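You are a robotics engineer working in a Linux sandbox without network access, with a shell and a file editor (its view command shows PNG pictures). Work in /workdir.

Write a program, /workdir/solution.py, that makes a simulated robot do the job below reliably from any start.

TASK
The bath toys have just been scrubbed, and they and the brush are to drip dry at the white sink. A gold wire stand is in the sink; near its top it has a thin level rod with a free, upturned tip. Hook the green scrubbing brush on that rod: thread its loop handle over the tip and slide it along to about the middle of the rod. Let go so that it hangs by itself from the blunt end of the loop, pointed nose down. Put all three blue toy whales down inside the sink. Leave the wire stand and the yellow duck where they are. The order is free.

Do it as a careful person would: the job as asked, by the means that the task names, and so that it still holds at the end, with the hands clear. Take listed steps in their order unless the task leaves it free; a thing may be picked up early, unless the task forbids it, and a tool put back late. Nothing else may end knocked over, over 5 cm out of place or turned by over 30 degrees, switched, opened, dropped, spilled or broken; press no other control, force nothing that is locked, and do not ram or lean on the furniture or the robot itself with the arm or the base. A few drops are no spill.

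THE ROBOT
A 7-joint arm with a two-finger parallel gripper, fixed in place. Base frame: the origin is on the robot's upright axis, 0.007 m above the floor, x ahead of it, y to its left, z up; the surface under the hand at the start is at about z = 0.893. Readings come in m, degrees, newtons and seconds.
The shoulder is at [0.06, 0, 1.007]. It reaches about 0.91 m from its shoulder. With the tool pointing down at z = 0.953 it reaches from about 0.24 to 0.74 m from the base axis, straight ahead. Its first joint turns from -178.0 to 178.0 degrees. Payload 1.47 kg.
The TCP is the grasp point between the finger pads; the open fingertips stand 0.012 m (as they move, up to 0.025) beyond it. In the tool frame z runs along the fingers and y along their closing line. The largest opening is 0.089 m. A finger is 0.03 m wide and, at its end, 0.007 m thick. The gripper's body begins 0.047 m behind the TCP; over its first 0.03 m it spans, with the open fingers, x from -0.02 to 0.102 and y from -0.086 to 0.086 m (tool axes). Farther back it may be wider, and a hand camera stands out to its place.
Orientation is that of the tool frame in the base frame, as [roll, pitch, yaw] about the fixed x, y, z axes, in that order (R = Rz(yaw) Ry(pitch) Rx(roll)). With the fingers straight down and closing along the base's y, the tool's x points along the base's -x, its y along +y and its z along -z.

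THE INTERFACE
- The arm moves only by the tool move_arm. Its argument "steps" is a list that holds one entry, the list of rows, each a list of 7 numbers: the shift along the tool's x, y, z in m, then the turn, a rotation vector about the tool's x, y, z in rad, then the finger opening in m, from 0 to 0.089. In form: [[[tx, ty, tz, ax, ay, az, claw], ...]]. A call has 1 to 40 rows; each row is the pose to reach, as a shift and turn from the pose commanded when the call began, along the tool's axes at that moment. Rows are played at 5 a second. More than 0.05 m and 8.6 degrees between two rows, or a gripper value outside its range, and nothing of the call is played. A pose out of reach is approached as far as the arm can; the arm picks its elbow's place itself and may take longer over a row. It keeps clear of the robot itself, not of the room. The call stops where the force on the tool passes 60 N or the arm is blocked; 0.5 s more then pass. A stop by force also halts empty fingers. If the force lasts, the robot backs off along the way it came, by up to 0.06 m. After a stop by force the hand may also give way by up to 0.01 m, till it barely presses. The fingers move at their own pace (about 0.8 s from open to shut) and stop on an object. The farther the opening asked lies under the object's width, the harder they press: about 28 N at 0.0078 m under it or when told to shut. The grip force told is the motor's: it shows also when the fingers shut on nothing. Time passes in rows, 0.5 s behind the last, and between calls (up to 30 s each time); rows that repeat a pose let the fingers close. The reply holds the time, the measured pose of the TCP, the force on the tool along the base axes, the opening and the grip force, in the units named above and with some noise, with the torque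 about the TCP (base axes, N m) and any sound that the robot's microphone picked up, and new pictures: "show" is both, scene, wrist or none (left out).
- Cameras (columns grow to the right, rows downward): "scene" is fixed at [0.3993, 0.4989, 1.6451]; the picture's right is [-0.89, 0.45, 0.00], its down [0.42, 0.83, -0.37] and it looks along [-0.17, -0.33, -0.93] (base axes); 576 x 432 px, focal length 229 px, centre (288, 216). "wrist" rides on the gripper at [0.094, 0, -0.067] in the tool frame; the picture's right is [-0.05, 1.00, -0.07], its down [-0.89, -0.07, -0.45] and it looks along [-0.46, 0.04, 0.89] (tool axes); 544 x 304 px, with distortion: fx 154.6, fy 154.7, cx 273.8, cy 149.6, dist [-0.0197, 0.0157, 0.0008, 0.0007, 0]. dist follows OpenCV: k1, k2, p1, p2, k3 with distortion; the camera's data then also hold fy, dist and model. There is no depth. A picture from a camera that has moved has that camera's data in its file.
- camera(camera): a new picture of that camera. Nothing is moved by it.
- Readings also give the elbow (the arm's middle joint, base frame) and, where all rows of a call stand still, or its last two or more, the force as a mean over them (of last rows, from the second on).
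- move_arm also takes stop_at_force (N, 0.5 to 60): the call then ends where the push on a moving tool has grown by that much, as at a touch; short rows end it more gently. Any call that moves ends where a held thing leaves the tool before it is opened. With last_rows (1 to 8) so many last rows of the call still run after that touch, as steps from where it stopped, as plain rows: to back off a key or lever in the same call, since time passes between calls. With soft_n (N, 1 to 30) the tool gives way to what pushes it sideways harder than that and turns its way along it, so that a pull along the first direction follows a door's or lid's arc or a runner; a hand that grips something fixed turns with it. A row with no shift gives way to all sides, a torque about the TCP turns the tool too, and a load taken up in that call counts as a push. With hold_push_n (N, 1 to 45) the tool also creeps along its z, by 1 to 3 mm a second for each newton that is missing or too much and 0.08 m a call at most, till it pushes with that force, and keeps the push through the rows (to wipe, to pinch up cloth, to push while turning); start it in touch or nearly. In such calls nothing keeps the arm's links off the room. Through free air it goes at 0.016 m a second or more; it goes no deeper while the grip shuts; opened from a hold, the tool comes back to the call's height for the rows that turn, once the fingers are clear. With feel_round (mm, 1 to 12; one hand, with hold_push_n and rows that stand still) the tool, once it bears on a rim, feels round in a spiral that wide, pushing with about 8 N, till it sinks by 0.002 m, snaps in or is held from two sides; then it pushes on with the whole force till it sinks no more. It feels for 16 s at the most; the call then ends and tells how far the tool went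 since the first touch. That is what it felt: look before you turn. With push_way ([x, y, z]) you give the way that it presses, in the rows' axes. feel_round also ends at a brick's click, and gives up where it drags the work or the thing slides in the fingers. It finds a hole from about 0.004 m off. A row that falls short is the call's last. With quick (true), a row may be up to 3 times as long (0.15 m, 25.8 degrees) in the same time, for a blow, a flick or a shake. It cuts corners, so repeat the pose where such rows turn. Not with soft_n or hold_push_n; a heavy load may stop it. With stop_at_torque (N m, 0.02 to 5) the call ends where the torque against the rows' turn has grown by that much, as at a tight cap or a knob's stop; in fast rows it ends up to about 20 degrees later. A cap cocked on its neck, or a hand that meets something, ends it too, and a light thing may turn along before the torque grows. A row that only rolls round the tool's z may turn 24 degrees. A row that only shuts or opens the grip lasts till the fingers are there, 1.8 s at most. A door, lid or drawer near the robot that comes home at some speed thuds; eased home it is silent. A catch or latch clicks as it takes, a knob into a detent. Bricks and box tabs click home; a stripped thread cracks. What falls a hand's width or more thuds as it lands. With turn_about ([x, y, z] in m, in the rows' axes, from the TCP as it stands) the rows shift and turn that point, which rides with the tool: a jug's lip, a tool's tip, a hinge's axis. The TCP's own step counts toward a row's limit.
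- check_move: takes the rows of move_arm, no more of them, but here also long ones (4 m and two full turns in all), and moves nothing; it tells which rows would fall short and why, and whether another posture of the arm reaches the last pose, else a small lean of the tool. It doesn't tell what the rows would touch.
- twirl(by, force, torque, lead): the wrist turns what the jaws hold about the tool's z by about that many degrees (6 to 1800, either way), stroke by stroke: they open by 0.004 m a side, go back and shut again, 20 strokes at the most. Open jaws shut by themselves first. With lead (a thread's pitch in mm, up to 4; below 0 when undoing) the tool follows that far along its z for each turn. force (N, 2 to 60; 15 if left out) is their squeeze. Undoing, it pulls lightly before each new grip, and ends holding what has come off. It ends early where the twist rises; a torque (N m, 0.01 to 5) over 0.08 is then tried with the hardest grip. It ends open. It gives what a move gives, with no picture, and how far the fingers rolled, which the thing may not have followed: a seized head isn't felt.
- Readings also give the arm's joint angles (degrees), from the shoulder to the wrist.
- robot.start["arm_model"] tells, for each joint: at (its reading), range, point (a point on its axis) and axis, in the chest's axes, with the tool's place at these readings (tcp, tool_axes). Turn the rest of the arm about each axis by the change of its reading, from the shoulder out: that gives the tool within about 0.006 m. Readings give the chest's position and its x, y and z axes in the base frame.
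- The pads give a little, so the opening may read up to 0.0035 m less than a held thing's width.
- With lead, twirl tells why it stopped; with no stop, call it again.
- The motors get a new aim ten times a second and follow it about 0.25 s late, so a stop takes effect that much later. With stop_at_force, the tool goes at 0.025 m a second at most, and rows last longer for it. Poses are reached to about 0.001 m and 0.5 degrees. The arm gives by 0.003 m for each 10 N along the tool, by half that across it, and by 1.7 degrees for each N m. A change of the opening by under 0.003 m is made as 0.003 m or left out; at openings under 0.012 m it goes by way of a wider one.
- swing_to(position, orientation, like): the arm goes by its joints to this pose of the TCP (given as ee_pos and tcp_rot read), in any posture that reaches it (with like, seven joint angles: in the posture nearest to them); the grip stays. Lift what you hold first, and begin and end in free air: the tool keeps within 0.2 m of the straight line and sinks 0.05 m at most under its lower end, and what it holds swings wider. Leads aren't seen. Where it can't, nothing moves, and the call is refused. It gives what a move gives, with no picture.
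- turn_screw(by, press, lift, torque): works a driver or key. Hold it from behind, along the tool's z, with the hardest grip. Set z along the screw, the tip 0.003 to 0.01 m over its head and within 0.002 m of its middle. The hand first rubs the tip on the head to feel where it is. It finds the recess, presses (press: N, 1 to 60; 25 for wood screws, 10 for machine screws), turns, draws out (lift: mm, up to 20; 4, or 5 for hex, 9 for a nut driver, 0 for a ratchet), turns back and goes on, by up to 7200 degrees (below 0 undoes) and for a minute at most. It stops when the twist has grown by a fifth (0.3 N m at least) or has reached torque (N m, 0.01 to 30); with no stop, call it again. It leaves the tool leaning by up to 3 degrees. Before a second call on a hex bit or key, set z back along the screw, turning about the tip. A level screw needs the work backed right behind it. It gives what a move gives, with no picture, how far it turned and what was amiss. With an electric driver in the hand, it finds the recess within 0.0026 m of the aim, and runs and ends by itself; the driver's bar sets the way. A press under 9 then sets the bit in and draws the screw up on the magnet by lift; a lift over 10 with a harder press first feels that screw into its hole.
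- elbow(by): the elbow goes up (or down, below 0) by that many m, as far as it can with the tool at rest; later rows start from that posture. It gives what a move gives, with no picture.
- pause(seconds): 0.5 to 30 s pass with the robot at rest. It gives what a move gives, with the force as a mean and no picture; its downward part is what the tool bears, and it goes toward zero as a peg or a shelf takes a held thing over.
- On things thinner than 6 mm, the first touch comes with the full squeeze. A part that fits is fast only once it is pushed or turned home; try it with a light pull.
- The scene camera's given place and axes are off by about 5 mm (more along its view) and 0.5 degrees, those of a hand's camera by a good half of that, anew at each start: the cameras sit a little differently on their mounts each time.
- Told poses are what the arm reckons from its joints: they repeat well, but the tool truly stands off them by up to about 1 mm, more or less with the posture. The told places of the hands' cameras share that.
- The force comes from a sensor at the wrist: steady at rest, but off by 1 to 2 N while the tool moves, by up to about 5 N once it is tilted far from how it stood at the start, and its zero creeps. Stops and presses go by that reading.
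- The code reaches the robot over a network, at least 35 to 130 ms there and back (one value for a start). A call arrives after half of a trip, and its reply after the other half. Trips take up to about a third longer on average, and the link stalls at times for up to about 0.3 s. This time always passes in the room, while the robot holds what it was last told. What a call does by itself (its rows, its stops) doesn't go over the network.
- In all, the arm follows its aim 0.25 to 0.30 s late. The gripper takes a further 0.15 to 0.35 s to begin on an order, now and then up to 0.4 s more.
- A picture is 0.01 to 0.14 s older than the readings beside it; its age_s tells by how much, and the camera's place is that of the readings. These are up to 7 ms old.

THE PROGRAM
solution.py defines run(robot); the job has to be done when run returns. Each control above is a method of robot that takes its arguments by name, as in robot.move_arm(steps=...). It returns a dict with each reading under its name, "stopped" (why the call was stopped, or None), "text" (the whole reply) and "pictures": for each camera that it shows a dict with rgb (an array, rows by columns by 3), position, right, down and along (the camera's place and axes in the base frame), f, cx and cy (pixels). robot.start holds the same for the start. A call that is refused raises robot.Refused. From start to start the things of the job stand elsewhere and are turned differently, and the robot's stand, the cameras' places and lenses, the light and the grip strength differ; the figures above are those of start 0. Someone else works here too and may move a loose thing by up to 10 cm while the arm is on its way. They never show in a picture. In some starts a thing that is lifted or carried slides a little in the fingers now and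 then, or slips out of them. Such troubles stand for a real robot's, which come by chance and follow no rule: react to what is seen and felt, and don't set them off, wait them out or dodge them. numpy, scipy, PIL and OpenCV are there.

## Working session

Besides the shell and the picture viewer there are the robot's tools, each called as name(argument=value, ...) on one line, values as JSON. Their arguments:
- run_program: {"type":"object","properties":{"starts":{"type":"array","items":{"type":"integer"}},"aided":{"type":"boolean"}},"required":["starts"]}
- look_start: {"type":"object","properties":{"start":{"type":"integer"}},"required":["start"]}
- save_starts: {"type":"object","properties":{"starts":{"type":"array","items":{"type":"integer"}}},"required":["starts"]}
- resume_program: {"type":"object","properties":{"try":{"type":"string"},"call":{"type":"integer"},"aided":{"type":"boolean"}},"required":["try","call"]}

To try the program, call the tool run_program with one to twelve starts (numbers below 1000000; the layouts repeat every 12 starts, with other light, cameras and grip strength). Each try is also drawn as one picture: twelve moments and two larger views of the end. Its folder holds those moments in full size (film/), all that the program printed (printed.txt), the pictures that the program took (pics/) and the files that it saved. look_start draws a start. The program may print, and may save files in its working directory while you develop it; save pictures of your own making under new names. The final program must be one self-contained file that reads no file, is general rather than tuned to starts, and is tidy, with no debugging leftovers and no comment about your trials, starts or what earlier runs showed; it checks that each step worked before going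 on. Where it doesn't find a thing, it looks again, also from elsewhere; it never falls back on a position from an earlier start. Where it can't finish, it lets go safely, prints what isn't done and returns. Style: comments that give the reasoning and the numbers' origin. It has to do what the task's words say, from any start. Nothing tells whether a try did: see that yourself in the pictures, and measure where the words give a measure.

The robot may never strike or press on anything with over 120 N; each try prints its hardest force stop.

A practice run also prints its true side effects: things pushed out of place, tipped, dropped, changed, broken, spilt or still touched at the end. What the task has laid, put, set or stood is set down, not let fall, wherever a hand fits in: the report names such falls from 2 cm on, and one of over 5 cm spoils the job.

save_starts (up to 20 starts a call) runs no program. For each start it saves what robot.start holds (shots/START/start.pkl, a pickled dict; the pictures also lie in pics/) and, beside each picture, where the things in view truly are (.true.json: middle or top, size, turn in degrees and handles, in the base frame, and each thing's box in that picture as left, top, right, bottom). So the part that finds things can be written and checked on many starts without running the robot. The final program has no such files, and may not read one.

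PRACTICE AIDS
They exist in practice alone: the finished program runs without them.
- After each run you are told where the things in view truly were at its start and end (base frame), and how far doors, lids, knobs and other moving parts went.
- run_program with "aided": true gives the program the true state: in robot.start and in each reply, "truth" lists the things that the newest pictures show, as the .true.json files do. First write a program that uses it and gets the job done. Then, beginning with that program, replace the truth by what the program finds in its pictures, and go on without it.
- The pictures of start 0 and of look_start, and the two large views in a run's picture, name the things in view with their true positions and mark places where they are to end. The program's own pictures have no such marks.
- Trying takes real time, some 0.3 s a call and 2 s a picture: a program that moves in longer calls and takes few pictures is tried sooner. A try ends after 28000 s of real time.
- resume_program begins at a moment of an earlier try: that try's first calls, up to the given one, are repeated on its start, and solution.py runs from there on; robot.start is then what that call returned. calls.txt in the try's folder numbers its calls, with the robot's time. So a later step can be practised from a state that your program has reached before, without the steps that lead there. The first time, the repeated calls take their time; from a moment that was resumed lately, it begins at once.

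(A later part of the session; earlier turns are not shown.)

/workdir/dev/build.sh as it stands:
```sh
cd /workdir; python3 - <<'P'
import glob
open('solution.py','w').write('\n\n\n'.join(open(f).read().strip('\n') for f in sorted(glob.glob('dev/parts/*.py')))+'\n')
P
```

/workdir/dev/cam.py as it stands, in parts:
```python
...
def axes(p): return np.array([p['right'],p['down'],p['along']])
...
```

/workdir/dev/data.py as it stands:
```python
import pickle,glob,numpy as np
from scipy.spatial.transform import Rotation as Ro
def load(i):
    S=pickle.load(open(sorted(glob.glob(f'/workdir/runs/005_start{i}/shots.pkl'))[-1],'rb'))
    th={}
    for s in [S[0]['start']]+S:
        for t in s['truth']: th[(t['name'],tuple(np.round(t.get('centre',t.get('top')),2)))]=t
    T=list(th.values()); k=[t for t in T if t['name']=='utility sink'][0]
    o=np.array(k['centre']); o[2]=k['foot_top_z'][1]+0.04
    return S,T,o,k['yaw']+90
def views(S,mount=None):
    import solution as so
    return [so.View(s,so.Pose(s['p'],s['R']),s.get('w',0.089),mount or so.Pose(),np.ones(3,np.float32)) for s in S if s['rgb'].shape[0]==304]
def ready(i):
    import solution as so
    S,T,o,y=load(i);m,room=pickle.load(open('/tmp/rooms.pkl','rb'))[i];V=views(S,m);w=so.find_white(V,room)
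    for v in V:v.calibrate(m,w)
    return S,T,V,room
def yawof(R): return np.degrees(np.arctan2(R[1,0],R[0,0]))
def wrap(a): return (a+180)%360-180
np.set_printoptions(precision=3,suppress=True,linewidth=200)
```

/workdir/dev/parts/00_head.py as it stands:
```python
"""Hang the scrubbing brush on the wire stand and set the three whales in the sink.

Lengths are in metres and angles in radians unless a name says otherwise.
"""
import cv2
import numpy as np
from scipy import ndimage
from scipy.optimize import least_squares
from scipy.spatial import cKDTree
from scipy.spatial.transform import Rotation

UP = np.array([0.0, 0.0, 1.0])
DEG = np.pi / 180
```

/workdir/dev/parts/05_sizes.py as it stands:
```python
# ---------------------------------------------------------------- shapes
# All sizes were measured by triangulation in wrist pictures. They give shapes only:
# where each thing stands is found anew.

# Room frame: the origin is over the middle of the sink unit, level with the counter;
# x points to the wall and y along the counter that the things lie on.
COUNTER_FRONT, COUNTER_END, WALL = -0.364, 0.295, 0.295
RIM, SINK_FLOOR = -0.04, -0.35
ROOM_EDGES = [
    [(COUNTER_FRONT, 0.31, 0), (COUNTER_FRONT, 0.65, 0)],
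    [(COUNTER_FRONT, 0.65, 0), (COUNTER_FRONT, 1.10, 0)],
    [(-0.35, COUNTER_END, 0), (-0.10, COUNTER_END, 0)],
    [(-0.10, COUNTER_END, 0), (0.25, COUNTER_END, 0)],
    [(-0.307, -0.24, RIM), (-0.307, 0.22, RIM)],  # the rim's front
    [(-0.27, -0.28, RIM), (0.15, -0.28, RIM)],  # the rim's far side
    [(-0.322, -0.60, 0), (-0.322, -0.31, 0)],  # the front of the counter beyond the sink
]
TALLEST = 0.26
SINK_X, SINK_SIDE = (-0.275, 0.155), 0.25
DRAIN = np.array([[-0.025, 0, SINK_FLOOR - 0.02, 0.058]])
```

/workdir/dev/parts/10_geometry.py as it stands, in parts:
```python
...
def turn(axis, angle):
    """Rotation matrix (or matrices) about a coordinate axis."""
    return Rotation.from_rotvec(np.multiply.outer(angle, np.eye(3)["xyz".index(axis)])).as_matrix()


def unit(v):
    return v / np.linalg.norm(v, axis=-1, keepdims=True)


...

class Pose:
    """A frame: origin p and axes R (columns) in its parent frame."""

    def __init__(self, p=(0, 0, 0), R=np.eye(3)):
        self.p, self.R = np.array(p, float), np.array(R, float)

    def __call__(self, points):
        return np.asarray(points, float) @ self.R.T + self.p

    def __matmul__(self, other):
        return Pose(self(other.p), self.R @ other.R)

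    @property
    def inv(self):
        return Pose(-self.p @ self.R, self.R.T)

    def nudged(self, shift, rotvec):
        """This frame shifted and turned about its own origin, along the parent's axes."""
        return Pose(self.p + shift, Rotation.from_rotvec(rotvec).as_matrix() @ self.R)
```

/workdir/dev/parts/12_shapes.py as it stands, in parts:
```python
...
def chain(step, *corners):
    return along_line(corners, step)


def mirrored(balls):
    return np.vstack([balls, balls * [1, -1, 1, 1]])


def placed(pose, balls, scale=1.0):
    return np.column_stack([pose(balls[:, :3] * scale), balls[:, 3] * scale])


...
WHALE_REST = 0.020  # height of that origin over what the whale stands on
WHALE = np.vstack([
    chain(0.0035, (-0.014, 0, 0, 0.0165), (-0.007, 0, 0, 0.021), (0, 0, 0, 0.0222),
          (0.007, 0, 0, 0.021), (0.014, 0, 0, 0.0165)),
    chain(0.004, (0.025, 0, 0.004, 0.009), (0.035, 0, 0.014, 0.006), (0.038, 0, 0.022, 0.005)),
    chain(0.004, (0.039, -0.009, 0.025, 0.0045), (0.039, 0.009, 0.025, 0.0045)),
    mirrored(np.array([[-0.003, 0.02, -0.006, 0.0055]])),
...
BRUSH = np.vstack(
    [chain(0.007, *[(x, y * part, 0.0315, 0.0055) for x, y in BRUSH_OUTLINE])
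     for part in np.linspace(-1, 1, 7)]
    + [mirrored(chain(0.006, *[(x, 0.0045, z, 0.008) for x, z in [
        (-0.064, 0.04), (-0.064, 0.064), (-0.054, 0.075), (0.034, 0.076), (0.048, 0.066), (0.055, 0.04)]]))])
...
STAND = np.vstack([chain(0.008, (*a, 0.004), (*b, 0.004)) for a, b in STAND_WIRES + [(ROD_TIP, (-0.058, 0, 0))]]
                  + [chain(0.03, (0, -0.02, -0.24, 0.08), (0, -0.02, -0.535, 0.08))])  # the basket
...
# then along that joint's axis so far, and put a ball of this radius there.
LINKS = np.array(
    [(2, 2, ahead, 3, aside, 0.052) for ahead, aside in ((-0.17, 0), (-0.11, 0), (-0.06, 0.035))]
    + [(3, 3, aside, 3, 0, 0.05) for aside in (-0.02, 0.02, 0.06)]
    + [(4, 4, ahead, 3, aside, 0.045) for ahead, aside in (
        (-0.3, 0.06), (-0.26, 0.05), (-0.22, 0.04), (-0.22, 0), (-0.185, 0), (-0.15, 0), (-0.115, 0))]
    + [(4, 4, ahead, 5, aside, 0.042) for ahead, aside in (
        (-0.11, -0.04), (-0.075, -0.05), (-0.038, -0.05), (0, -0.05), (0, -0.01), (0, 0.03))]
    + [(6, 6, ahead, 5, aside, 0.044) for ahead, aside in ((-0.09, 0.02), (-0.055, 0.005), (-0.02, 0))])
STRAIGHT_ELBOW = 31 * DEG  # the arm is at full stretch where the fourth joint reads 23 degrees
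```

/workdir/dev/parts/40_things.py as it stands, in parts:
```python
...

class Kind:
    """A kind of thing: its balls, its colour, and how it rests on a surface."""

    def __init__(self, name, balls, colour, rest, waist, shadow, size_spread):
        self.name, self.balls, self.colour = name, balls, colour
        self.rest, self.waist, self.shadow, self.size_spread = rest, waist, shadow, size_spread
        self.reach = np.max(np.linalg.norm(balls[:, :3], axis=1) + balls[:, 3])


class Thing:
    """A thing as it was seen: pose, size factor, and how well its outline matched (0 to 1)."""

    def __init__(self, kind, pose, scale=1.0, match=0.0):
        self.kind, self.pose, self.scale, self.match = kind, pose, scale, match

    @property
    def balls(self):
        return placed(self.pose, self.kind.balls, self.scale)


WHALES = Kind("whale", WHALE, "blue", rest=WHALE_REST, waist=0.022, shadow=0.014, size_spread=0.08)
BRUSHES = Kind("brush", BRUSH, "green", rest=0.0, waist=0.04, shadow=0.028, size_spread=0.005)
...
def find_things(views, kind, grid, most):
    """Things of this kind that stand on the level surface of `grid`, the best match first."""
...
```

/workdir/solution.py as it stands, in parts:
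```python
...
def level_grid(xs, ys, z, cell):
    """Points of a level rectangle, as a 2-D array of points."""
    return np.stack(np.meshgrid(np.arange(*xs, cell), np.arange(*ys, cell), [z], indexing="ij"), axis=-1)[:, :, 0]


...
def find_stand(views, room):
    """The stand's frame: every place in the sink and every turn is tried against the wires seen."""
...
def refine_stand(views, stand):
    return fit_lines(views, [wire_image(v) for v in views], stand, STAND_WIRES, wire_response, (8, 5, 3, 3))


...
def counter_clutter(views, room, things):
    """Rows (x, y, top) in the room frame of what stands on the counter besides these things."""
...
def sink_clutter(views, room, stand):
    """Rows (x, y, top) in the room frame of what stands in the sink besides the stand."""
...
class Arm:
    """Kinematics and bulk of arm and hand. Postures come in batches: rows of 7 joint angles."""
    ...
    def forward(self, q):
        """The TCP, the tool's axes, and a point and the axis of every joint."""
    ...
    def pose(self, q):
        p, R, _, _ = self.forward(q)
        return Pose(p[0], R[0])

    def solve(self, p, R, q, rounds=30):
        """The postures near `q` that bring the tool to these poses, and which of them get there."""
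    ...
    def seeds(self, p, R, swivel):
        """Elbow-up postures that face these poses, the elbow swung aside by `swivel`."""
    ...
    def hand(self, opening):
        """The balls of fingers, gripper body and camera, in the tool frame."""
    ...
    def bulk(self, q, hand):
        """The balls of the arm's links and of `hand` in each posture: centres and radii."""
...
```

View /workdir/v/m.png

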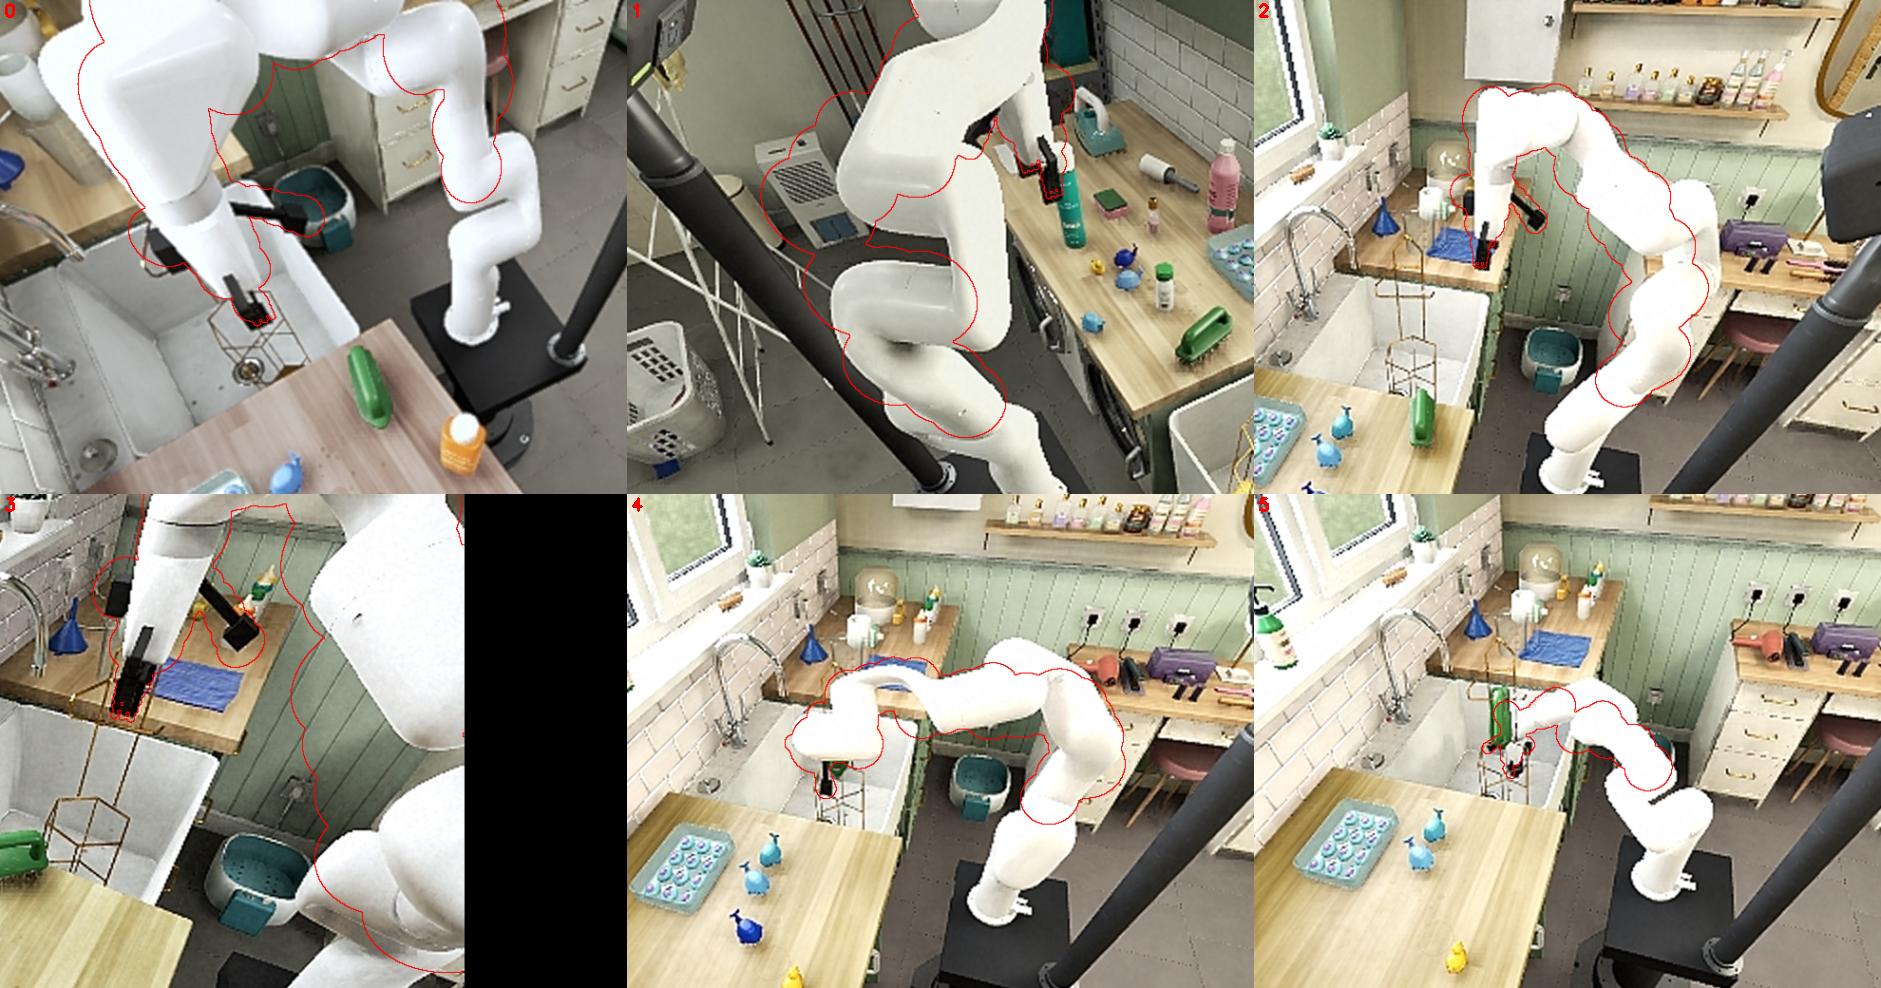

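```bash
cd /workdir; python3 - <<'P'
s=open('dev/parts/12_shapes.py').read()
a=s.index("LINKS = ");b=s.index("STRAIGHT_ELBOW")
s=s[:a]+'''LINKS = np.array(
    [(2, 2, ahead, 3, aside, 0.052) for ahead, aside in ((-0.11, 0), (-0.06, 0.02))]
    + [(3, 3, aside, 3, 0, 0.05) for aside in (0.03, -0.015, -0.06)]
    + [(4, 4, ahead, 3, aside, 0.045) for ahead, aside in (
        (-0.3, -0.06), (-0.26, -0.05), (-0.22, -0.04), (-0.22, 0), (-0.185, 0), (-0.15, 0), (-0.115, 0))]
    + [(4, 4, ahead, 5, aside, 0.042) for ahead, aside in (
        (-0.11, -0.04), (-0.075, -0.055), (-0.038, -0.055), (0, -0.055), (0, -0.01), (0, 0.035))]
    + [(6, 6, ahead, 5, aside, 0.044) for ahead, aside in ((-0.09, 0.025), (-0.055, 0.01), (-0.02, 0))])
'''+s[b:]+'''# The robot's own column and its camera mast, in the base frame.
PEDESTAL = np.vstack([chain(0.04, (0.06, 0, 0.7, 0.065), (0.06, 0, 1.0, 0.075)),
                      chain(0.02, (-0.105, 0.174, 0.7, 0.025), (-0.105, 0.174, 1.5, 0.025)),
                      (-0.067, 0.156, 1.536, 0.08)])
'''
s=s.replace("BAR = ",'''BRISTLES = mirrored(chain(0.014, (-0.066, 0.01, 0.015, 0.016), (0.04, 0.017, 0.015, 0.016),
                          (0.066, 0, 0.015, 0.016)))
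BAR = ''')
open('dev/parts/12_shapes.py','w').write(s)
s=open('dev/parts/10_geometry.py').read()
a=s.index("class Pose")
s=s[:a]+'''class Pose:
    """A frame, or a batch of frames: origin p and axes R (columns) in the parent frame."""

    def __init__(self, p=(0, 0, 0), R=np.eye(3)):
        self.p, self.R = np.array(p, float), np.array(R, float)

    def __call__(self, points):
        if self.R.ndim == 2:
            return np.asarray(points, float) @ self.R.T + self.p
        return np.einsum("...ij,...j", self.R, points) + self.p

    def __matmul__(self, other):
        return Pose(self(other.p), self.R @ other.R)

    def __getitem__(self, index):
        return Pose(self.p[index] if self.p.ndim > 1 else self.p, self.R[index] if self.R.ndim > 2 else self.R)

    @property
    def inv(self):
        back = Pose(R=np.swapaxes(self.R, -1, -2))
        return Pose(back(-self.p), back.R)

    def nudged(self, shift, rotvec=(0, 0, 0)):
        """This frame shifted and turned about its own origin, along the parent's axes."""
        return Pose(self.p + shift, Rotation.from_rotvec(rotvec).as_matrix() @ self.R)

    def near(self, other, distance, angle):
        return (np.linalg.norm(self.p - other.p) < distance
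                and Rotation.from_matrix(self.R.T @ other.R).magnitude() < angle)
'''
open('dev/parts/10_geometry.py','w').write(s)
s=open('dev/parts/40_things.py').read()
a=s.index("class Kind");b=s.index("class Thing")
s=s[:a]+'''class Kind(NamedTuple):
    name: str
    colour: str
    balls: np.ndarray  # the parts that have this colour
    bulk: np.ndarray  # all of it, coarsely
    reach: float  # from the origin to the farthest part
    rest: float  # height of the origin over what it stands on
    waist: float  # height at which it is broadest
    shadow: float  # width of the shade round its foot
    size_spread: float
    grip_widths: tuple  # what the fingers may read on it
    opening: float  # leaves 13 mm or more on either side


'''+s[b:]
a=s.index("WHALES = ");b=s.index("LYING = ")
s=s[:a]+'''WHALES = Kind("whale", "blue", WHALE, WHALE[::2], reach=0.052, rest=WHALE_REST, waist=0.022, shadow=0.014,
              size_spread=0.08, grip_widths=(0.028, 0.068), opening=0.076)
BRUSHES = Kind("brush", "green", BRUSH, np.vstack([BRISTLES, BRUSH[::9]]), reach=0.1, rest=0.0, waist=0.04,
               shadow=0.028, size_spread=0.005, grip_widths=(0.018, 0.032), opening=0.06)
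'''+s[b:]
open('dev/parts/40_things.py','w').write(s)
s=open('dev/parts/00_head.py').read()
s=s.replace("import cv2","from typing import NamedTuple\n\nimport cv2")
open('dev/parts/00_head.py','w').write(s)
open('dev/parts/05_sizes.py','a').write('''FURNITURE = np.array([  # boxes: x, y and z from and to
    [(COUNTER_FRONT, 1), (COUNTER_END, 2), (-1, 0)],
    [(-0.322, 1), (-2, -0.29), (-1, 0.005)],  # the counter beyond the sink
    [(-0.322, 1), (-2, -0.34), (-1, TALLEST)],  # and whatever may stand on it
    [(-0.307, -0.277), (-0.3, 0.3), (-1, RIM)],  # the sink's four walls and its floor
    [(SINK_X[1], 1), (-0.3, 0.3), (-1, RIM)],
    [(-0.307, 1), (SINK_SIDE, 0.4), (-1, RIM)],
    [(-0.307, 1), (-0.4, -SINK_SIDE), (-1, RIM)],
    [(-0.307, 1), (-0.3, 0.3), (-1, SINK_FLOOR)],
    [(0.03, 1), (-0.04, 0.04), (0.17, 0.33)],  # the tap's spout
    [(0.15, 1), (-0.12, 0.12), (-1, 0.2)],  # and its handles
    [(WALL, 1), (-2, 2), (-1, 2)],
    [(0.17, 1), (-2, 2), (0.24, 2)],  # the window sill
    [(0.04, 1), (0.8, 2), (0.45, 2)],  # the wall shelf
])
''')
P
cat > dev/parts/60_planning.py <<'P'
# ---------------------------------------------------------------- planning

def skin(balls):
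    """Points about 7 mm apart on the balls' surfaces (on golden-angle spirals)."""
    points = []
    for *centre, radius in balls:
        count = int(np.clip(4 * np.pi * (radius / 0.007) ** 2, 6, 500))
        z, angle = np.linspace(-1, 1, count), np.arange(count) * 137.5 * DEG
        ring = np.sqrt(1 - z ** 2)
        points.append(centre + radius * np.column_stack([ring * np.cos(angle), ring * np.sin(angle), z]))
    return np.vstack(points)


class Planner:
    """Rates postures and ways by how near they come to furniture, clutter and loose things.

    A cost of about 1 is a touch. Costs are soft, as the clutter's hull is larger than the clutter.
    """

    def __init__(self, arm, room, clutter, solids, random):
        self.arm, self.room, self.random = arm, room, random
        foot = np.where(clutter[:, 1] > SINK_SIDE, 0, SINK_FLOOR)
        columns = [(clutter - down * UP)[clutter[:, 2] - down > foot] for down in np.arange(0, TALLEST, 0.012)]
        self.tree = cKDTree(np.vstack([room(np.vstack(columns)), skin(np.vstack([PEDESTAL, *solids]))]))

    def distance(self, points):
        distance = self.tree.query(points, eps=0.1, distance_upper_bound=0.11)[0]
        local = self.room.inv(points).astype(np.float32)
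        for box in FURNITURE.astype(np.float32):
            x, y, z = (np.maximum(low - local[..., k], local[..., k] - high) for k, (low, high) in enumerate(box))
            outside = np.sqrt(x.clip(0) ** 2 + y.clip(0) ** 2 + z.clip(0) ** 2)
            distance = np.minimum(distance, outside + np.maximum(np.maximum(x, y), z).clip(max=0))
        return distance

    def risk(self, q, hand, berth=0.0):
        """The cost of each posture. A fingertip wants 7 mm of room, the arm 30 mm, plus the berth."""
        centres, radii = self.arm.bulk(q, hand)
        gaps = self.distance(centres) - radii
        # The hand's bulky parts also have to clear the upper arm and the forearm.
        bulky = (np.arange(len(radii)) >= len(LINKS)) & (radii > 0.015)
        own = np.linalg.norm(centres[:, bulky, None] - centres[:, None, :11], axis=3) - radii[:11]
        gaps[:, bulky] = np.minimum(gaps[:, bulky], own.min(axis=2) - radii[bulky] + berth)
        return (1 - gaps / (0.004 + 0.6 * radii + berth)).clip(0) ** 3 @ (radii / 0.03)

    def rate(self, way, hand, cost, q=None):
        """Follow batches of tool poses, one batch after the other: the postures and the total costs."""
        cost = np.array(cost, float)
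        if q is None:
            q = self.arm.seeds(way[0].p, way[0].R, self.random.normal(0, 0.45, len(cost)))
        q, postures = np.array(np.broadcast_to(q, (len(cost), 7))), []
        for poses in way:
            alive = np.flatnonzero(cost < HOPELESS)
            if len(alive):
                solved, reached = self.arm.solve(poses[alive].p, poses[alive].R, q[alive])
                if postures:  # a large change of posture on a short way means a singular one nearby
                    cost[alive] += 3 * (np.abs(solved - q[alive]).max(axis=1) - 0.6).clip(0)
                else:  # the elbow up and the wrist unturned leave most room for later corrections
                    cost[alive] += 0.08 * solved[:, 2] ** 2 + 0.03 * solved[:, 4] ** 2
                    cost[alive] += 2 * (np.abs(solved[:, 6]) - 150 * DEG).clip(0)
                q[alive] = solved
                cost[alive[~reached]] = np.inf
                cost[alive[reached]] += self.risk(solved[reached], hand)
            postures.append(q.copy())
        return np.stack(postures, axis=1), cost

    def route(self, start, goal, hand, laden):
        """Postures that lead from start to goal by straight joint moves, and the cost of that."""
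        share = np.linspace(0, 1, 14)[1:-1, None]

        def costs(a, b):
            a, b = np.broadcast_arrays(a, b)
            q = (a[..., None, :] * (1 - share) + b[..., None, :] * share).reshape(-1, 7)
            tcp = self.room.inv(self.arm.forward(q)[0]).reshape(*a.shape[:-1], -1, 3)
            # The berth shrinks towards both ends, which lie close to the work.
            from_ends = np.minimum(np.abs(q - start).max(axis=1), np.abs(q - goal).max(axis=1))
            risk = self.risk(q, hand, np.minimum(0.1 * from_ends, 0.035)[:, None]).reshape(tcp.shape[:-1])
            steps = np.linalg.norm(np.diff(tcp, axis=-2), axis=-1)
            over_floor = np.sum(steps * (tcp[..., 1:, 0] < -0.29), axis=-1)
            return (3 * risk.max(axis=-1) + 0.3 * steps.sum(axis=-1) + 0.05 * np.abs(b - a).max(axis=-1)
                    + laden * over_floor + 10 * (steps.max(axis=-1) - 0.045).clip(0)), risk.max(axis=-1)

        cost, risk = costs(start, goal)
        if risk < 0.01 and not laden and np.abs(goal - start)[:4].max() < 0.8:
            return [goal], risk
        # Waypoints: postures between the two, with the tool raised and moved in or out.
        count, draw = 90, self.random.uniform
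        via = start + (goal - start) * draw(-0.4, 1.4, (count, 1)).clip(0, 1)
        p, R, _, _ = self.arm.forward(via)
        p[:, :2] += self.random.normal(0, 0.07, (count, 2)) * draw(0, 1.4, (count, 1))
        p[:, 2] = np.maximum(p[:, 2], self.room.p[2] + draw(0.2, 0.5, count).clip(max=0.42))
        via, _ = self.arm.solve(p, R, via, 12)
        via = via[np.argsort(self.risk(via, hand, 0.035).round(2), kind="stable")[:50]]
        (out, out_risk), (home, home_risk) = costs(start, via), costs(via, goal)
        options = [(cost, risk, [goal])]
        options += [(out[i] + home[i], max(out_risk[i], home_risk[i]), [via[i], goal]) for i in range(len(via))]
        height = self.arm.forward(via)[0][:, 2]
        first, second = np.argsort(out - height)[:7], np.argsort(home - height)[:7]
        between, between_risk = costs(via[first, None], via[second])
        options += [(out[i] + between[m, n] + home[j], max(out_risk[i], between_risk[m, n], home_risk[j]),
                     [via[i], via[j], goal]) for m, i in enumerate(first) for n, j in enumerate(second)]
        _, risk, postures = min(options, key=lambda option: option[0] + 0.02 * len(option[2]))
        return postures, risk


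def tool_down(yaw, pitch, roll, flip):
    """Tool axes that point down and close along y, with the camera on the +x side (-x if flipped),
    rolled about x, pitched to point towards +x, and then yawed."""
    return turn("z", yaw) @ turn("y", -pitch) @ turn("x", roll + np.pi) @ turn("z", np.pi * flip)


def whale_grips(planner, whale, count):
    """Random grips across the whale's body: tool poses in the base frame, and their costs."""
    normal, draw = planner.random.normal, planner.random.uniform
    wide = draw(0.1, 1.6, count)
    yaw, pitch, roll = normal(0, [[0.35], [0.55], [0.16]], (3, count)) * wide
    flip = draw(size=count) < 0.5
    tools = Pose(R=tool_down(np.arctan2(*whale.pose.R[1::-1, 0]) + yaw, pitch, roll, flip))
    # The fingertips go 12 mm past the body's middle, or as far as leaves them 6 mm of ground clearance.
    tools = (tools @ Pose((0, 0, -0.011))).nudged(whale.pose.p)
    lowest = np.abs(tools.R[:, 2]) @ [0.015, 0.034, 0.012]
    lift = (lowest + 0.006 - WHALE_REST * whale.scale).clip(0)
    cost = 0.25 * (yaw / 0.5) ** 2 + (yaw / 0.9) ** 6 + 0.5 * pitch ** 2 + 0.5 * (lift / 0.009) ** 4
    return tools.nudged(np.outer(lift, UP)), cost + roll ** 2


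def brush_grips(planner, brush, count):
    """Random grips on the loop's bar. Pitched towards the nose, the hand hangs it from above."""
    draw = planner.random.uniform
    pitch, along, flip = draw(0, 55 * DEG, count), draw(0, 0.012, count), draw(size=count) < 0.3
    roll = planner.random.normal(0, 4 * DEG, count)
    grips = Pose(BAR + np.outer(along, [1, 0, 0]), tool_down(0, pitch, roll, flip)) @ Pose((0, 0, -0.013))
    return brush.pose @ grips, 1.5 * (pitch - 33 * DEG) ** 2 + 20 * roll ** 2 + 0.5 * flip


def picking_way(tools):
    """The grip, the pose from which it is looked at last, and the pose to which it is lifted."""
    back = unit(UP - 0.5 * tools.R[..., 2])
    return [tools, tools.nudged(0.03 * back), tools.nudged(0.075 * back)]


def hanging_way(stand, held, swing):
    """Tool poses for a brush held so: before the tip, over it, at the middle, lowered, and backed off.

    The nose points down and the loop away from the uprights. The brush leans by 14 degrees, which
    puts its centre of mass (at z = 0.035) under the rod, so that it does not swing when let go.
    """
    R = turn("z", swing) @ turn("x", 14 * DEG) @ np.array([[0, -1, 0], [0, 0, 1], [-1, 0, 0.0]])

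    def tool(along, x, z):  # with the rod at (x, z) in the loop
        return stand @ Pose((along, 0, 0), R) @ Pose((-x, 0, -z)) @ held.inv

    lowered = tool(0, LOOP_END, 0.048)
    return [tool(-0.125, -0.022, 0.05), tool(-0.06, -0.022, 0.05), tool(0, -0.022, 0.05), lowered,
            lowered @ Pose((0, 0, -0.085))]


def sink_places(planner, held, count):
    """Random tool poses that set a whale, held so, on free floor of the sink, and their costs."""
    draw, room = planner.random.uniform, planner.room
    spots = np.column_stack([draw(*SINK_X, 4 * count), draw(-SINK_SIDE, SINK_SIDE, 4 * count),
                             np.full(4 * count, SINK_FLOOR + WHALE_REST)])
    free = planner.distance(room(spots + 0.03 * UP)) > 0.048
    spots = spots[free & (np.linalg.norm((spots - DRAIN[0, :3])[:, :2], axis=1) > 0.075)][:count]
    # A whale that is let go leaning a little rocks back onto its flat belly.
    lean = planner.random.normal(0, 0.25, (len(spots), 3)) * [1, 1, 0]
    whales = Pose(room(spots), turn("z", draw(0, 2 * np.pi, len(spots)))).nudged(0, lean)
    tools = whales @ held.inv
    tail_room = planner.distance(whales((0.038, 0, 0.025)) + 0.01 * UP)
    return tools, 1.5 * np.sum(lean ** 2, axis=1) + (1 - tail_room / 0.035).clip(0) * 3


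def setting_way(tools):
    """From the sink's floor straight up to over its rim."""
    return [tools.nudged(height * UP) for height in (0, 0.035, 0.12, 0.2, 0.28, 0.37)]
P
cat >> dev/parts/12_shapes.py <<'P'
LOOP_END = -0.0525  # x of the rod's axis when the blunt end rests on it
HOPELESS = 30
P
sh dev/build.sh
cat > dev/t_plan.py <<'P'
import sys,time,os;sys.path[:0]=['dev','.']
from data import *;from mont import mont
from solution import *
if not os.path.exists('/tmp/worlds.pkl'):
    W={}
    for i in range(12):
        S,T,V,room=ready(i);VC=[v for v in V if room.inv(v.pose.p)[1]>0.2];VS=[v for v in V if abs(room.inv(v.pose.p)[1])<0.5]
        g=level_grid((COUNTER_FRONT-0.02,WALL-0.015),(COUNTER_END,1.5),0,0.004)
        F=find_things(VC,BRUSHES,room(g),1)[:1]+find_things(VC,WHALES,room(g),3)[:3];st,_=refine_stand(VS,find_stand(VS,room))
        W[i]=(S[0]['start'],V[0].tool.inv@V[0].pose,room,st,F,np.vstack([counter_clutter(V,room,F),sink_clutter(VS,room,st)]))
    pickle.dump(W,open('/tmp/worlds.pkl','wb'))
W=pickle.load(open('/tmp/worlds.pkl','rb'));rng=np.random.default_rng(0);ims=[]
D=lambda q:np.degrees(q).round().astype(int)
def worst(P,q,hand):
    c,r=P.arm.bulk(q,hand);g=(P.distance(c)-r).min(0)*1000;n=len(LINKS);return 'arm %d(#%d) hand %d fing %d'%(g[:n].min(),g[:n].argmin(),g[n:][r[n:]>.012].min(),g[n:][r[n:]<.012].min())
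for i in map(int,sys.argv[1:]):
    s,cam,room,st,F,C=W[i];arm=Arm(s,cam);print('=== ',i,room.inv(arm.shoulder))
    mk=lambda L:Planner(arm,room,C,[placed(st,STAND)]+[placed(t.pose,t.kind.bulk,t.scale) for t in L],rng)
    t=time.time();P=mk(F[1:]);hand=arm.hand(0.06);g,c=brush_grips(P,F[0],400);q,c1=P.rate(picking_way(g),hand,c);sw=rng.normal(0,0.12,400);held=g.inv@F[0].pose
    hw=hanging_way(st,held,sw);q2,c2=P.rate(hw,hand,c1+5*sw**2);k=c2.argmin()
    print('brush %.2f %.2f %.2f'%(c[k],c1[k],c2[k]),D(q[k,0]),worst(P,q[k],hand),D(q2[k,0]),worst(P,q2[k],hand),'%.1fs'%(time.time()-t))
    t=time.time();r,risk=P.route(q[k,-1],q2[k,0],np.vstack([arm.hand(.026),placed(held[k],BRUSHES.bulk)]),1);print('   route',len(r),'%.2f %.1fs'%(risk,time.time()-t))
    L=[Thing(BRUSHES,hw[3][k]@held[k])]+F[1:];last=q2[k,-1];hand=arm.hand(0.076)
    for n,w in enumerate(sorted(F[1:],key=lambda w:np.linalg.norm(w.pose.p-arm.shoulder))):
        r0,risk0=None,0;L.remove(w);t=time.time();P=mk(L);g,c=whale_grips(P,w,1000);q,c1=P.rate(picking_way(g),hand,c);k=c1.argmin();held=g[k].inv@w.pose
        print(' whale r%.2f %.2f %.2f'%(np.linalg.norm((w.pose.p-arm.shoulder)[:2]),c[k],c1[k]),'tilt %d'%np.degrees(np.arccos(-g.R[k,2,2])),D(q[k,0]),worst(P,q[k],hand),'%.1fs'%(time.time()-t))
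        t=time.time();g,c=sink_places(P,held,2500);q2,c2=P.rate(setting_way(g),arm.hand(0.065),c);j=c2.argmin()
        print('   place %.2f %.2f'%(c[j],c2[j]),room.inv(g.p[j]),D(q2[j,0]),worst(P,q2[j],hand),'%.1fs'%(time.time()-t),end='')
        t=time.time();r0,risk0=P.route(last,q[k,-1],hand,0);r,risk=P.route(q[k,-1],q2[j,-1],np.vstack([arm.hand(.045),placed(held,WHALES.bulk)]),1);print('   routes',len(r0),len(r),'%.2f %.2f %.1fs'%(risk0,risk,time.time()-t))
        L.append(Thing(WHALES,g[j]@held));last=q2[j,-1]
P
python3 dev/t_plan.py 0 1 2 3 4 5 6 7 8 9 10 11
```

```text
===  0 [-0.558  0.322  0.117]
brush 0.00 0.01 0.06 [ 15 -38  -9 155  32  58 -91] arm 183(#20) hand 97 fing 62 [ 11 -33   0 139 -43  80 -77] arm 228(#20) hand 42 fing 15 0.6s
   route 2 0.00 0.2s
 whale r0.54 0.03 0.03 tilt 10 [ 15   9  10 117  -2  43  -3] arm 153(#20) hand 18 fing 7 0.6s
   place 0.06 0.09 [-0.088 -0.096 -0.319] [ -39   76    9   64  -18   48 -131] arm 24(#11) hand 16 fing 8 1.0s   routes 1 3 0.00 2.69 0.3s
 whale r0.68 0.00 0.00 tilt 1 [  66   47   -1   55   -1   78 -136] arm 157(#20) hand 39 fing 13 0.5s
   place 0.10 1.07 [ 0.003 -0.132 -0.319] [-42  86  19  51 -37  33 -99] arm 13(#18) hand 2 fing 4 0.6s   routes 2 3 4.07 11.33 0.7s
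 whale r0.68 0.00 0.00 tilt 1 [49 46 -5 58  5 75 28] arm 100(#18) hand 50 fing 12 0.5s
   place 1.25 2.39 [-0.066 -0.188 -0.319] [ -38   90    8   37  -32   51 -154] arm 35(#10) hand 1 fing 0 0.5s   routes 2 3 39.93 2.99 0.6s
===  1 [-0.616  0.338  0.108]
brush 0.00 0.04 0.05 [ -31   17   33  102   28   66 -102] arm 183(#20) hand 79 fing 51 [ -14  -36    5  143  -41   56 -101] arm 43(#2) hand 45 fing 18 0.7s
   route 3 0.02 0.3s
 whale r0.53 0.00 0.00 tilt 0 [ 26  13   0 108   1  59 -77] arm 155(#20) hand 50 fing 12 1.4s
   place 0.04 0.28 [-0.118 -0.111 -0.319] [-34  81  -4  51  -7  50  46] arm 18(#11) hand 31 fing 6 0.6s   routes 1 3 0.00 11.69 0.3s
 whale r0.61 0.00 0.00 tilt 0 [41 28  0 85  0 66 15] arm 156(#20) hand 27 fing 13 1.1s
   place 0.18 1.19 [-0.195 -0.105 -0.32 ] [-33  82 -15  49   7  66 -41] arm 6(#13) hand 14 fing 8 0.7s   routes 2 3 8.48 0.24 0.8s
 whale r0.75 0.53 0.57 tilt 19 [  53   50  -19   55   27   62 -146] arm 65(#20) hand 18 fing 3 0.4s
   place 0.04 0.46 [-0.165 -0.031 -0.311] [-39  74   3  62  -3  63 103] arm 13(#13) hand 11 fing 9 0.6s   routes 3 3 9.94 7.61 0.9s
===  2 [-0.556  0.317  0.111]
brush 0.02 0.04 0.06 [  32   12  -22  103   33   89 -135] arm 155(#18) hand 79 fing 62 [  7 -46  -8 148 -47  68 -95] arm 225(#20) hand 43 fing 24 0.6s
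   route 3 0.00 0.2s
 whale r0.39 0.00 0.00 tilt 0 [ 56 -12  -5 137   0  56  12] arm 156(#20) hand 51 fing 12 0.4s
   place 0.02 0.02 [-0.066 -0.102 -0.319] [-42  74   7  66   1  42  24] arm 25(#13) hand 26 fing 9 0.6s   routes 1 3 0.00 0.19 0.2s
 whale r0.55 0.00 0.00 tilt 1 [ 43  16   4 104   0  60  87] arm 155(#20) hand 20 fing 12 0.9s
   place 0.03 0.12 [-0.13  -0.14  -0.319] [-55  77  24  65 -41  53 -45] arm 19(#13) hand 33 fing 10 1.0s   routes 3 3 5.47 0.00 0.9s
 whale r0.64 0.00 0.00 tilt 2 [  41   37   -1   70    2   74 -148] arm 53(#20) hand 34 fing 13 1.1s
   place 0.08 0.10 [-0.005 -0.158 -0.319] [-45  85  17  52 -21  31 -11] arm 23(#12) hand 21 fing 11 0.7s   routes 3 3 7.85 19.91 0.8s
===  3 [-0.566  0.26   0.115]
brush 0.00 0.01 0.04 [ 36  -7  -6 126 -35  73 117] arm 183(#20) hand 97 fing 62 [ 23 -53 -14 150 -54  82 -87] arm 228(#20) hand 45 fing 17 0.9s
   route 3 0.00 0.4s
 whale r0.32 0.00 0.00 tilt 0 [ 33 -27  -2 150  -2  57  -1] arm 155(#20) hand 50 fing 12 1.0s
   place 0.00 0.00 [-0.078 -0.142 -0.319] [ -48   72    8   72   -9   37 -107] arm 28(#13) hand 28 fing 13 0.7s   routes 1 3 0.00 0.00 0.4s
 whale r0.61 0.00 0.00 tilt 0 [42 30 -3 84  1 65 72] arm 65(#17) hand 43 fing 12 1.5s
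   place 0.04 0.05 [-0.052 -0.074 -0.319] [ -47   75   15   66  -14   50 -131] arm 27(#18) hand 26 fing 10 1.1s   routes 2 3 7.00 1.52 1.1s
 whale r0.66 0.00 0.00 tilt 1 [67 42 -1 63  0 75 42] arm 49(#13) hand 31 fing 13 0.5s
   place 0.08 0.08 [ 0.011 -0.111 -0.319] [-41  84   6  49  10  47  92] arm 30(#9) hand 17 fing 3 1.0s   routes 3 3 7.86 27.77 0.9s
===  4 [-0.64   0.302  0.114]
brush 0.00 0.01 0.04 [  3   5   0 116 -35  44  74] arm 188(#20) hand 99 fing 62 [-33 -24  -6 134 -51  69 -81] arm 29(#20) hand 18 fing 20 0.7s
   route 3 0.00 0.3s
 whale r0.52 0.00 0.00 tilt 0 [ 10  13   6 109  -2  59  36] arm 156(#20) hand 51 fing 13 0.4s
   place 0.14 0.92 [-0.156 -0.15  -0.319] [-66  83 -22  53   8  50 -46] arm 13(#13) hand 30 fing 5 0.6s   routes 2 3 0.00 1.98 0.5s
 whale r0.72 0.05 0.06 tilt 10 [ 12  50 -15  53  18  70  78] arm 156(#20) hand 43 fing 9 0.3s
   place 0.13 0.89 [-0.156 -0.078 -0.315] [-67  79 -18  57  22  60  22] arm 8(#13) hand 31 fing 11 0.6s   routes 2 3 19.57 0.03 0.7s
 whale r0.79 0.12 0.13 tilt 27 [  -2   57   -3   46  -16   56 -137] arm 137(#20) hand 30 fing 10 0.2s
   place 0.34 1.01 [-0.214 -0.117 -0.318] [-79  80   3  53 -22  68 -13] arm 14(#13) hand 2 fing 6 0.4s   routes 3 3 10.45 4.24 0.9s
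===  5 [-0.598  0.291  0.108]
brush 0.00 0.00 0.02 [ 12 -21  -6 148   9  21 -18] arm 185(#20) hand 72 fing 62 [ -8 -16  13 123 -37  89 -64] arm 208(#18) hand 45 fing 22 0.7s
   route 2 0.00 0.3s
 whale r0.36 0.00 0.00 tilt 1 [ 37 -17   2 141   2  57 112] arm 155(#20) hand 49 fing 11 0.5s
   place 0.01 0.01 [-0.069 -0.132 -0.319] [-44  77   4  61 -12  38 -88] arm 28(#11) hand 36 fing 10 0.9s   routes 2 3 0.00 1.56 0.3s
 whale r0.52 0.00 0.00 tilt 2 [  36   12    1  108    2   60 -132] arm 154(#20) hand 25 fing 10 0.9s
   place 0.03 0.43 [-0.114 -0.087 -0.319] [-48  70   9  73 -19  43 -10] arm 16(#17) hand 25 fing 11 0.7s   routes 3 3 9.42 0.09 0.6s
 whale r0.60 0.00 0.00 tilt 2 [  39   29    2   84    0   69 -133] arm 155(#20) hand 41 fing 11 1.0s
   place 0.75 1.35 [ 0.016 -0.137 -0.319] [-48  89  18  46 -25  29 -25] arm 12(#15) hand 22 fing 5 0.5s   routes 3 3 4.95 10.66 0.7s
===  6 [-0.622  0.318  0.101]
brush 0.00 0.02 0.04 [ 37 -15  -6 132 -36  77 119] arm 180(#20) hand 81 fing 62 [  3 -33  -7 138 -46  69 -91] arm 230(#20) hand 44 fing 18 0.7s
   route 1 0.01 0.2s
 whale r0.58 0.28 0.35 tilt 26 [ 16  23  18  96 -36  68 107] arm 139(#20) hand 20 fing 2 0.7s
   place 0.05 0.20 [-0.159 -0.123 -0.318] [-38  80   0  52 -19  60 152] arm 22(#17) hand 26 fing 8 0.4s   routes 3 2 0.00 9.91 0.4s
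 whale r0.60 0.00 0.00 tilt 3 [  30   27    3   85    2   69 -121] arm 154(#20) hand 43 fing 11 1.0s
   place 0.21 0.89 [-0.122 -0.028 -0.32 ] [-46  84  25  47 -26  72   0] arm 11(#17) hand 15 fing 8 0.5s   routes 2 2 13.90 13.30 0.6s
 whale r1.14 0.06 inf tilt 6 [ 100  101  -93  118 -167   64 -115] arm -23(#13) hand 34 fing 80 0.2s
   place 0.02 0.70 [-0.061 -0.105 -0.319] [-43  87  21  42 -33  52 -19] arm 13(#17) hand 44 fing 9 0.5s   routes 3 3 16.06 12.89 0.8s
===  7 [-0.629  0.244  0.101]
brush 0.01 0.03 0.04 [ 73   9   4 107 -38  79 118] arm 57(#18) hand 96 fing 62 [ 43 -24   7 130 -36  79 -79] arm 227(#20) hand 43 fing 24 0.6s
   route 2 0.01 0.2s
 whale r0.66 0.00 0.00 tilt 1 [76 43  2 60  0 77 59] arm 54(#17) hand 36 fing 14 0.5s
   place 0.01 0.01 [-0.064 -0.137 -0.319] [  8  79  -4  54   1  46 110] arm 35(#12) hand 27 fing 12 0.8s   routes 1 2 0.00 12.43 0.4s
 whale r0.73 0.30 0.42 tilt 17 [ 99  53 -36  53  44  73 -24] arm 18(#17) hand 31 fing 11 0.3s
   place 0.00 0.02 [-0.142 -0.078 -0.312] [  -8   72   22   70  -29   59 -136] arm 27(#13) hand 30 fing 12 0.8s   routes 2 3 7.66 0.79 0.6s
 whale r0.84 0.88 0.90 tilt 39 [ 68  67  30  37  -6  46 -32] arm 39(#17) hand 45 fing 12 0.2s
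   place 0.15 0.16 [ 0.028 -0.106 -0.316] [  6  84   7  52  12  26 -26] arm 22(#12) hand 20 fing 10 0.5s   routes 2 3 9.97 7.66 0.8s
===  8 [-0.575  0.274  0.1  ]
brush 0.00 0.01 0.05 [  9  -8  -8 132  36  33 -64] arm 182(#20) hand 97 fing 62 [ -3 -35   7 138 -38  82 -78] arm 226(#20) hand 42 fing 19 0.7s
   route 2 0.00 0.3s
 whale r0.58 0.00 0.00 tilt 2 [  37   21    3   94   -4   64 -129] arm 155(#20) hand 50 fing 11 2.0s
   place 0.01 0.01 [-0.083 -0.134 -0.319] [-42  74  -4  64   4  48 -76] arm 34(#9) hand 43 fing 10 0.7s   routes 1 3 0.00 5.32 0.5s
 whale r0.65 0.10 0.12 tilt 7 [ 18  32  14  80 -13  64 106] arm 61(#20) hand 19 fing 4 1.0s
   place 0.05 0.08 [-0.145 -0.063 -0.317] [-60  65  21  86 -32  49 -56] arm 24(#13) hand 14 fing 7 1.0s   routes 3 2 3.76 4.65 0.8s
 whale r0.72 0.02 0.03 tilt 10 [ 46  48  -8  54  13  70 118] arm 155(#18) hand 50 fing 11 0.6s
   place 0.00 0.04 [-0.016 -0.114 -0.317] [-55  75  19  71 -27  28 151] arm 29(#12) hand 26 fing 11 0.8s   routes 3 3 3.50 19.25 0.8s
===  9 [-0.586  0.295  0.115]
brush 0.01 0.01 0.03 [  20   10   -2  105   24   88 -133] arm 187(#20) hand 98 fing 62 [  0 -38   0 145 -46  75 -82] arm 215(#20) hand 47 fing 24 0.6s
   route 2 0.05 0.3s
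 whale r0.58 0.00 0.00 tilt 0 [52 24  3 93 -1 64 93] arm 156(#20) hand 15 fing 13 0.7s
   place 0.01 0.01 [-0.037 -0.118 -0.319] [-49  87  12  41  -9  53 130] arm 34(#12) hand 48 fing 11 1.6s   routes 2 3 0.00 3.08 0.5s
 whale r0.62 0.00 0.00 tilt 2 [  34   34    0   76    2   71 -150] arm 156(#20) hand 49 fing 13 0.9s
   place 0.06 0.07 [-0.142 -0.101 -0.319] [-53  71  11  74 -32  48 146] arm 32(#17) hand 30 fing 11 1.2s   routes 3 3 3.34 0.67 0.6s
 whale r0.69 0.01 0.01 tilt 5 [  49   45   -4   60   -1   71 -127] arm 155(#20) hand 28 fing 12 0.7s
   place 0.06 0.08 [-0.133 -0.169 -0.319] [-49  83   1  49 -14  57 -85] arm 31(#13) hand 19 fing 6 0.8s   routes 3 2 0.17 5.20 0.7s
===  10 [-0.574  0.49   0.114]
brush 0.06 0.10 0.13 [ -31   40   39   68   -8  114 -150] arm 70(#18) hand 62 fing 61 [-42 -19   8 129 -39  61 -96] arm 218(#18) hand 42 fing 23 0.5s
   route 2 0.01 0.3s
 whale r0.30 0.00 0.00 tilt 1 [ 17 -31   3 153   2  60  18] arm 155(#20) hand 51 fing 13 0.5s
   place 0.02 33.14 [-0.193 -0.046 -0.319] [-56  82  -7  51   3  53 -94] arm -34(#14) hand 4 fing 9 0.3s   routes 1 2 0.00 43.16 0.6s
 whale r0.60 0.34 0.93 tilt 14 [-11  24  47 105 -15  46  57] arm 158(#20) hand 37 fing -1 1.0s
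   place 1.62 34.84 [-0.225  0.015 -0.313] [ -62   88    7   37   -8   79 -154] arm -33(#14) hand -14 fing 2 0.3s   routes 3 3 21.46 16.45 1.0s
 whale r0.72 0.98 1.24 tilt 21 [ 39  45  -7  62 -16  64 100] arm 59(#20) hand 8 fing 2 0.3s
   place 0.20 37.33 [-0.098 -0.051 -0.31 ] [-62  90  22  38 -38  49 163] arm -37(#17) hand 7 fing 15 0.3s   routes 2 3 63.14 28.28 0.9s
===  11 [-0.623  0.302  0.101]
brush 0.01 0.02 0.04 [  -2   21    5   89   28   77 -106] arm 168(#18) hand 59 fing 40 [  8 -22  -1 131 -48  77 -76] arm 214(#20) hand 46 fing 20 0.9s
   route 3 0.00 0.5s
 whale r0.44 0.00 0.00 tilt 1 [ 44  -4  -6 127  -2  56   3] arm 155(#20) hand 50 fing 11 1.2s
   place 0.00 0.04 [-0.059 -0.112 -0.319] [-36  84   5  45  -8  48 -51] arm 21(#12) hand 32 fing 11 0.6s   routes 2 3 0.00 13.01 0.8s
 whale r0.55 0.00 0.00 tilt 0 [ 33  16  -6 102   2  62 -86] arm 49(#15) hand 50 fing 12 1.2s
   place 0.09 0.10 [-0.112 -0.065 -0.319] [-34  81   0  48   2  65  36] arm 24(#17) hand 31 fing 7 0.8s   routes 3 2 14.95 22.89 0.8s
 whale r0.61 0.00 0.00 tilt 0 [ 47  29  -9  83   4  68 -31] arm 155(#20) hand 49 fing 12 0.8s
   place 0.15 0.29 [-0.171 -0.141 -0.32 ] [-25  81 -23  54  11  58 136] arm 21(#11) hand 17 fing 8 0.7s   routes 2 2 18.00 17.07 0.8s
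```

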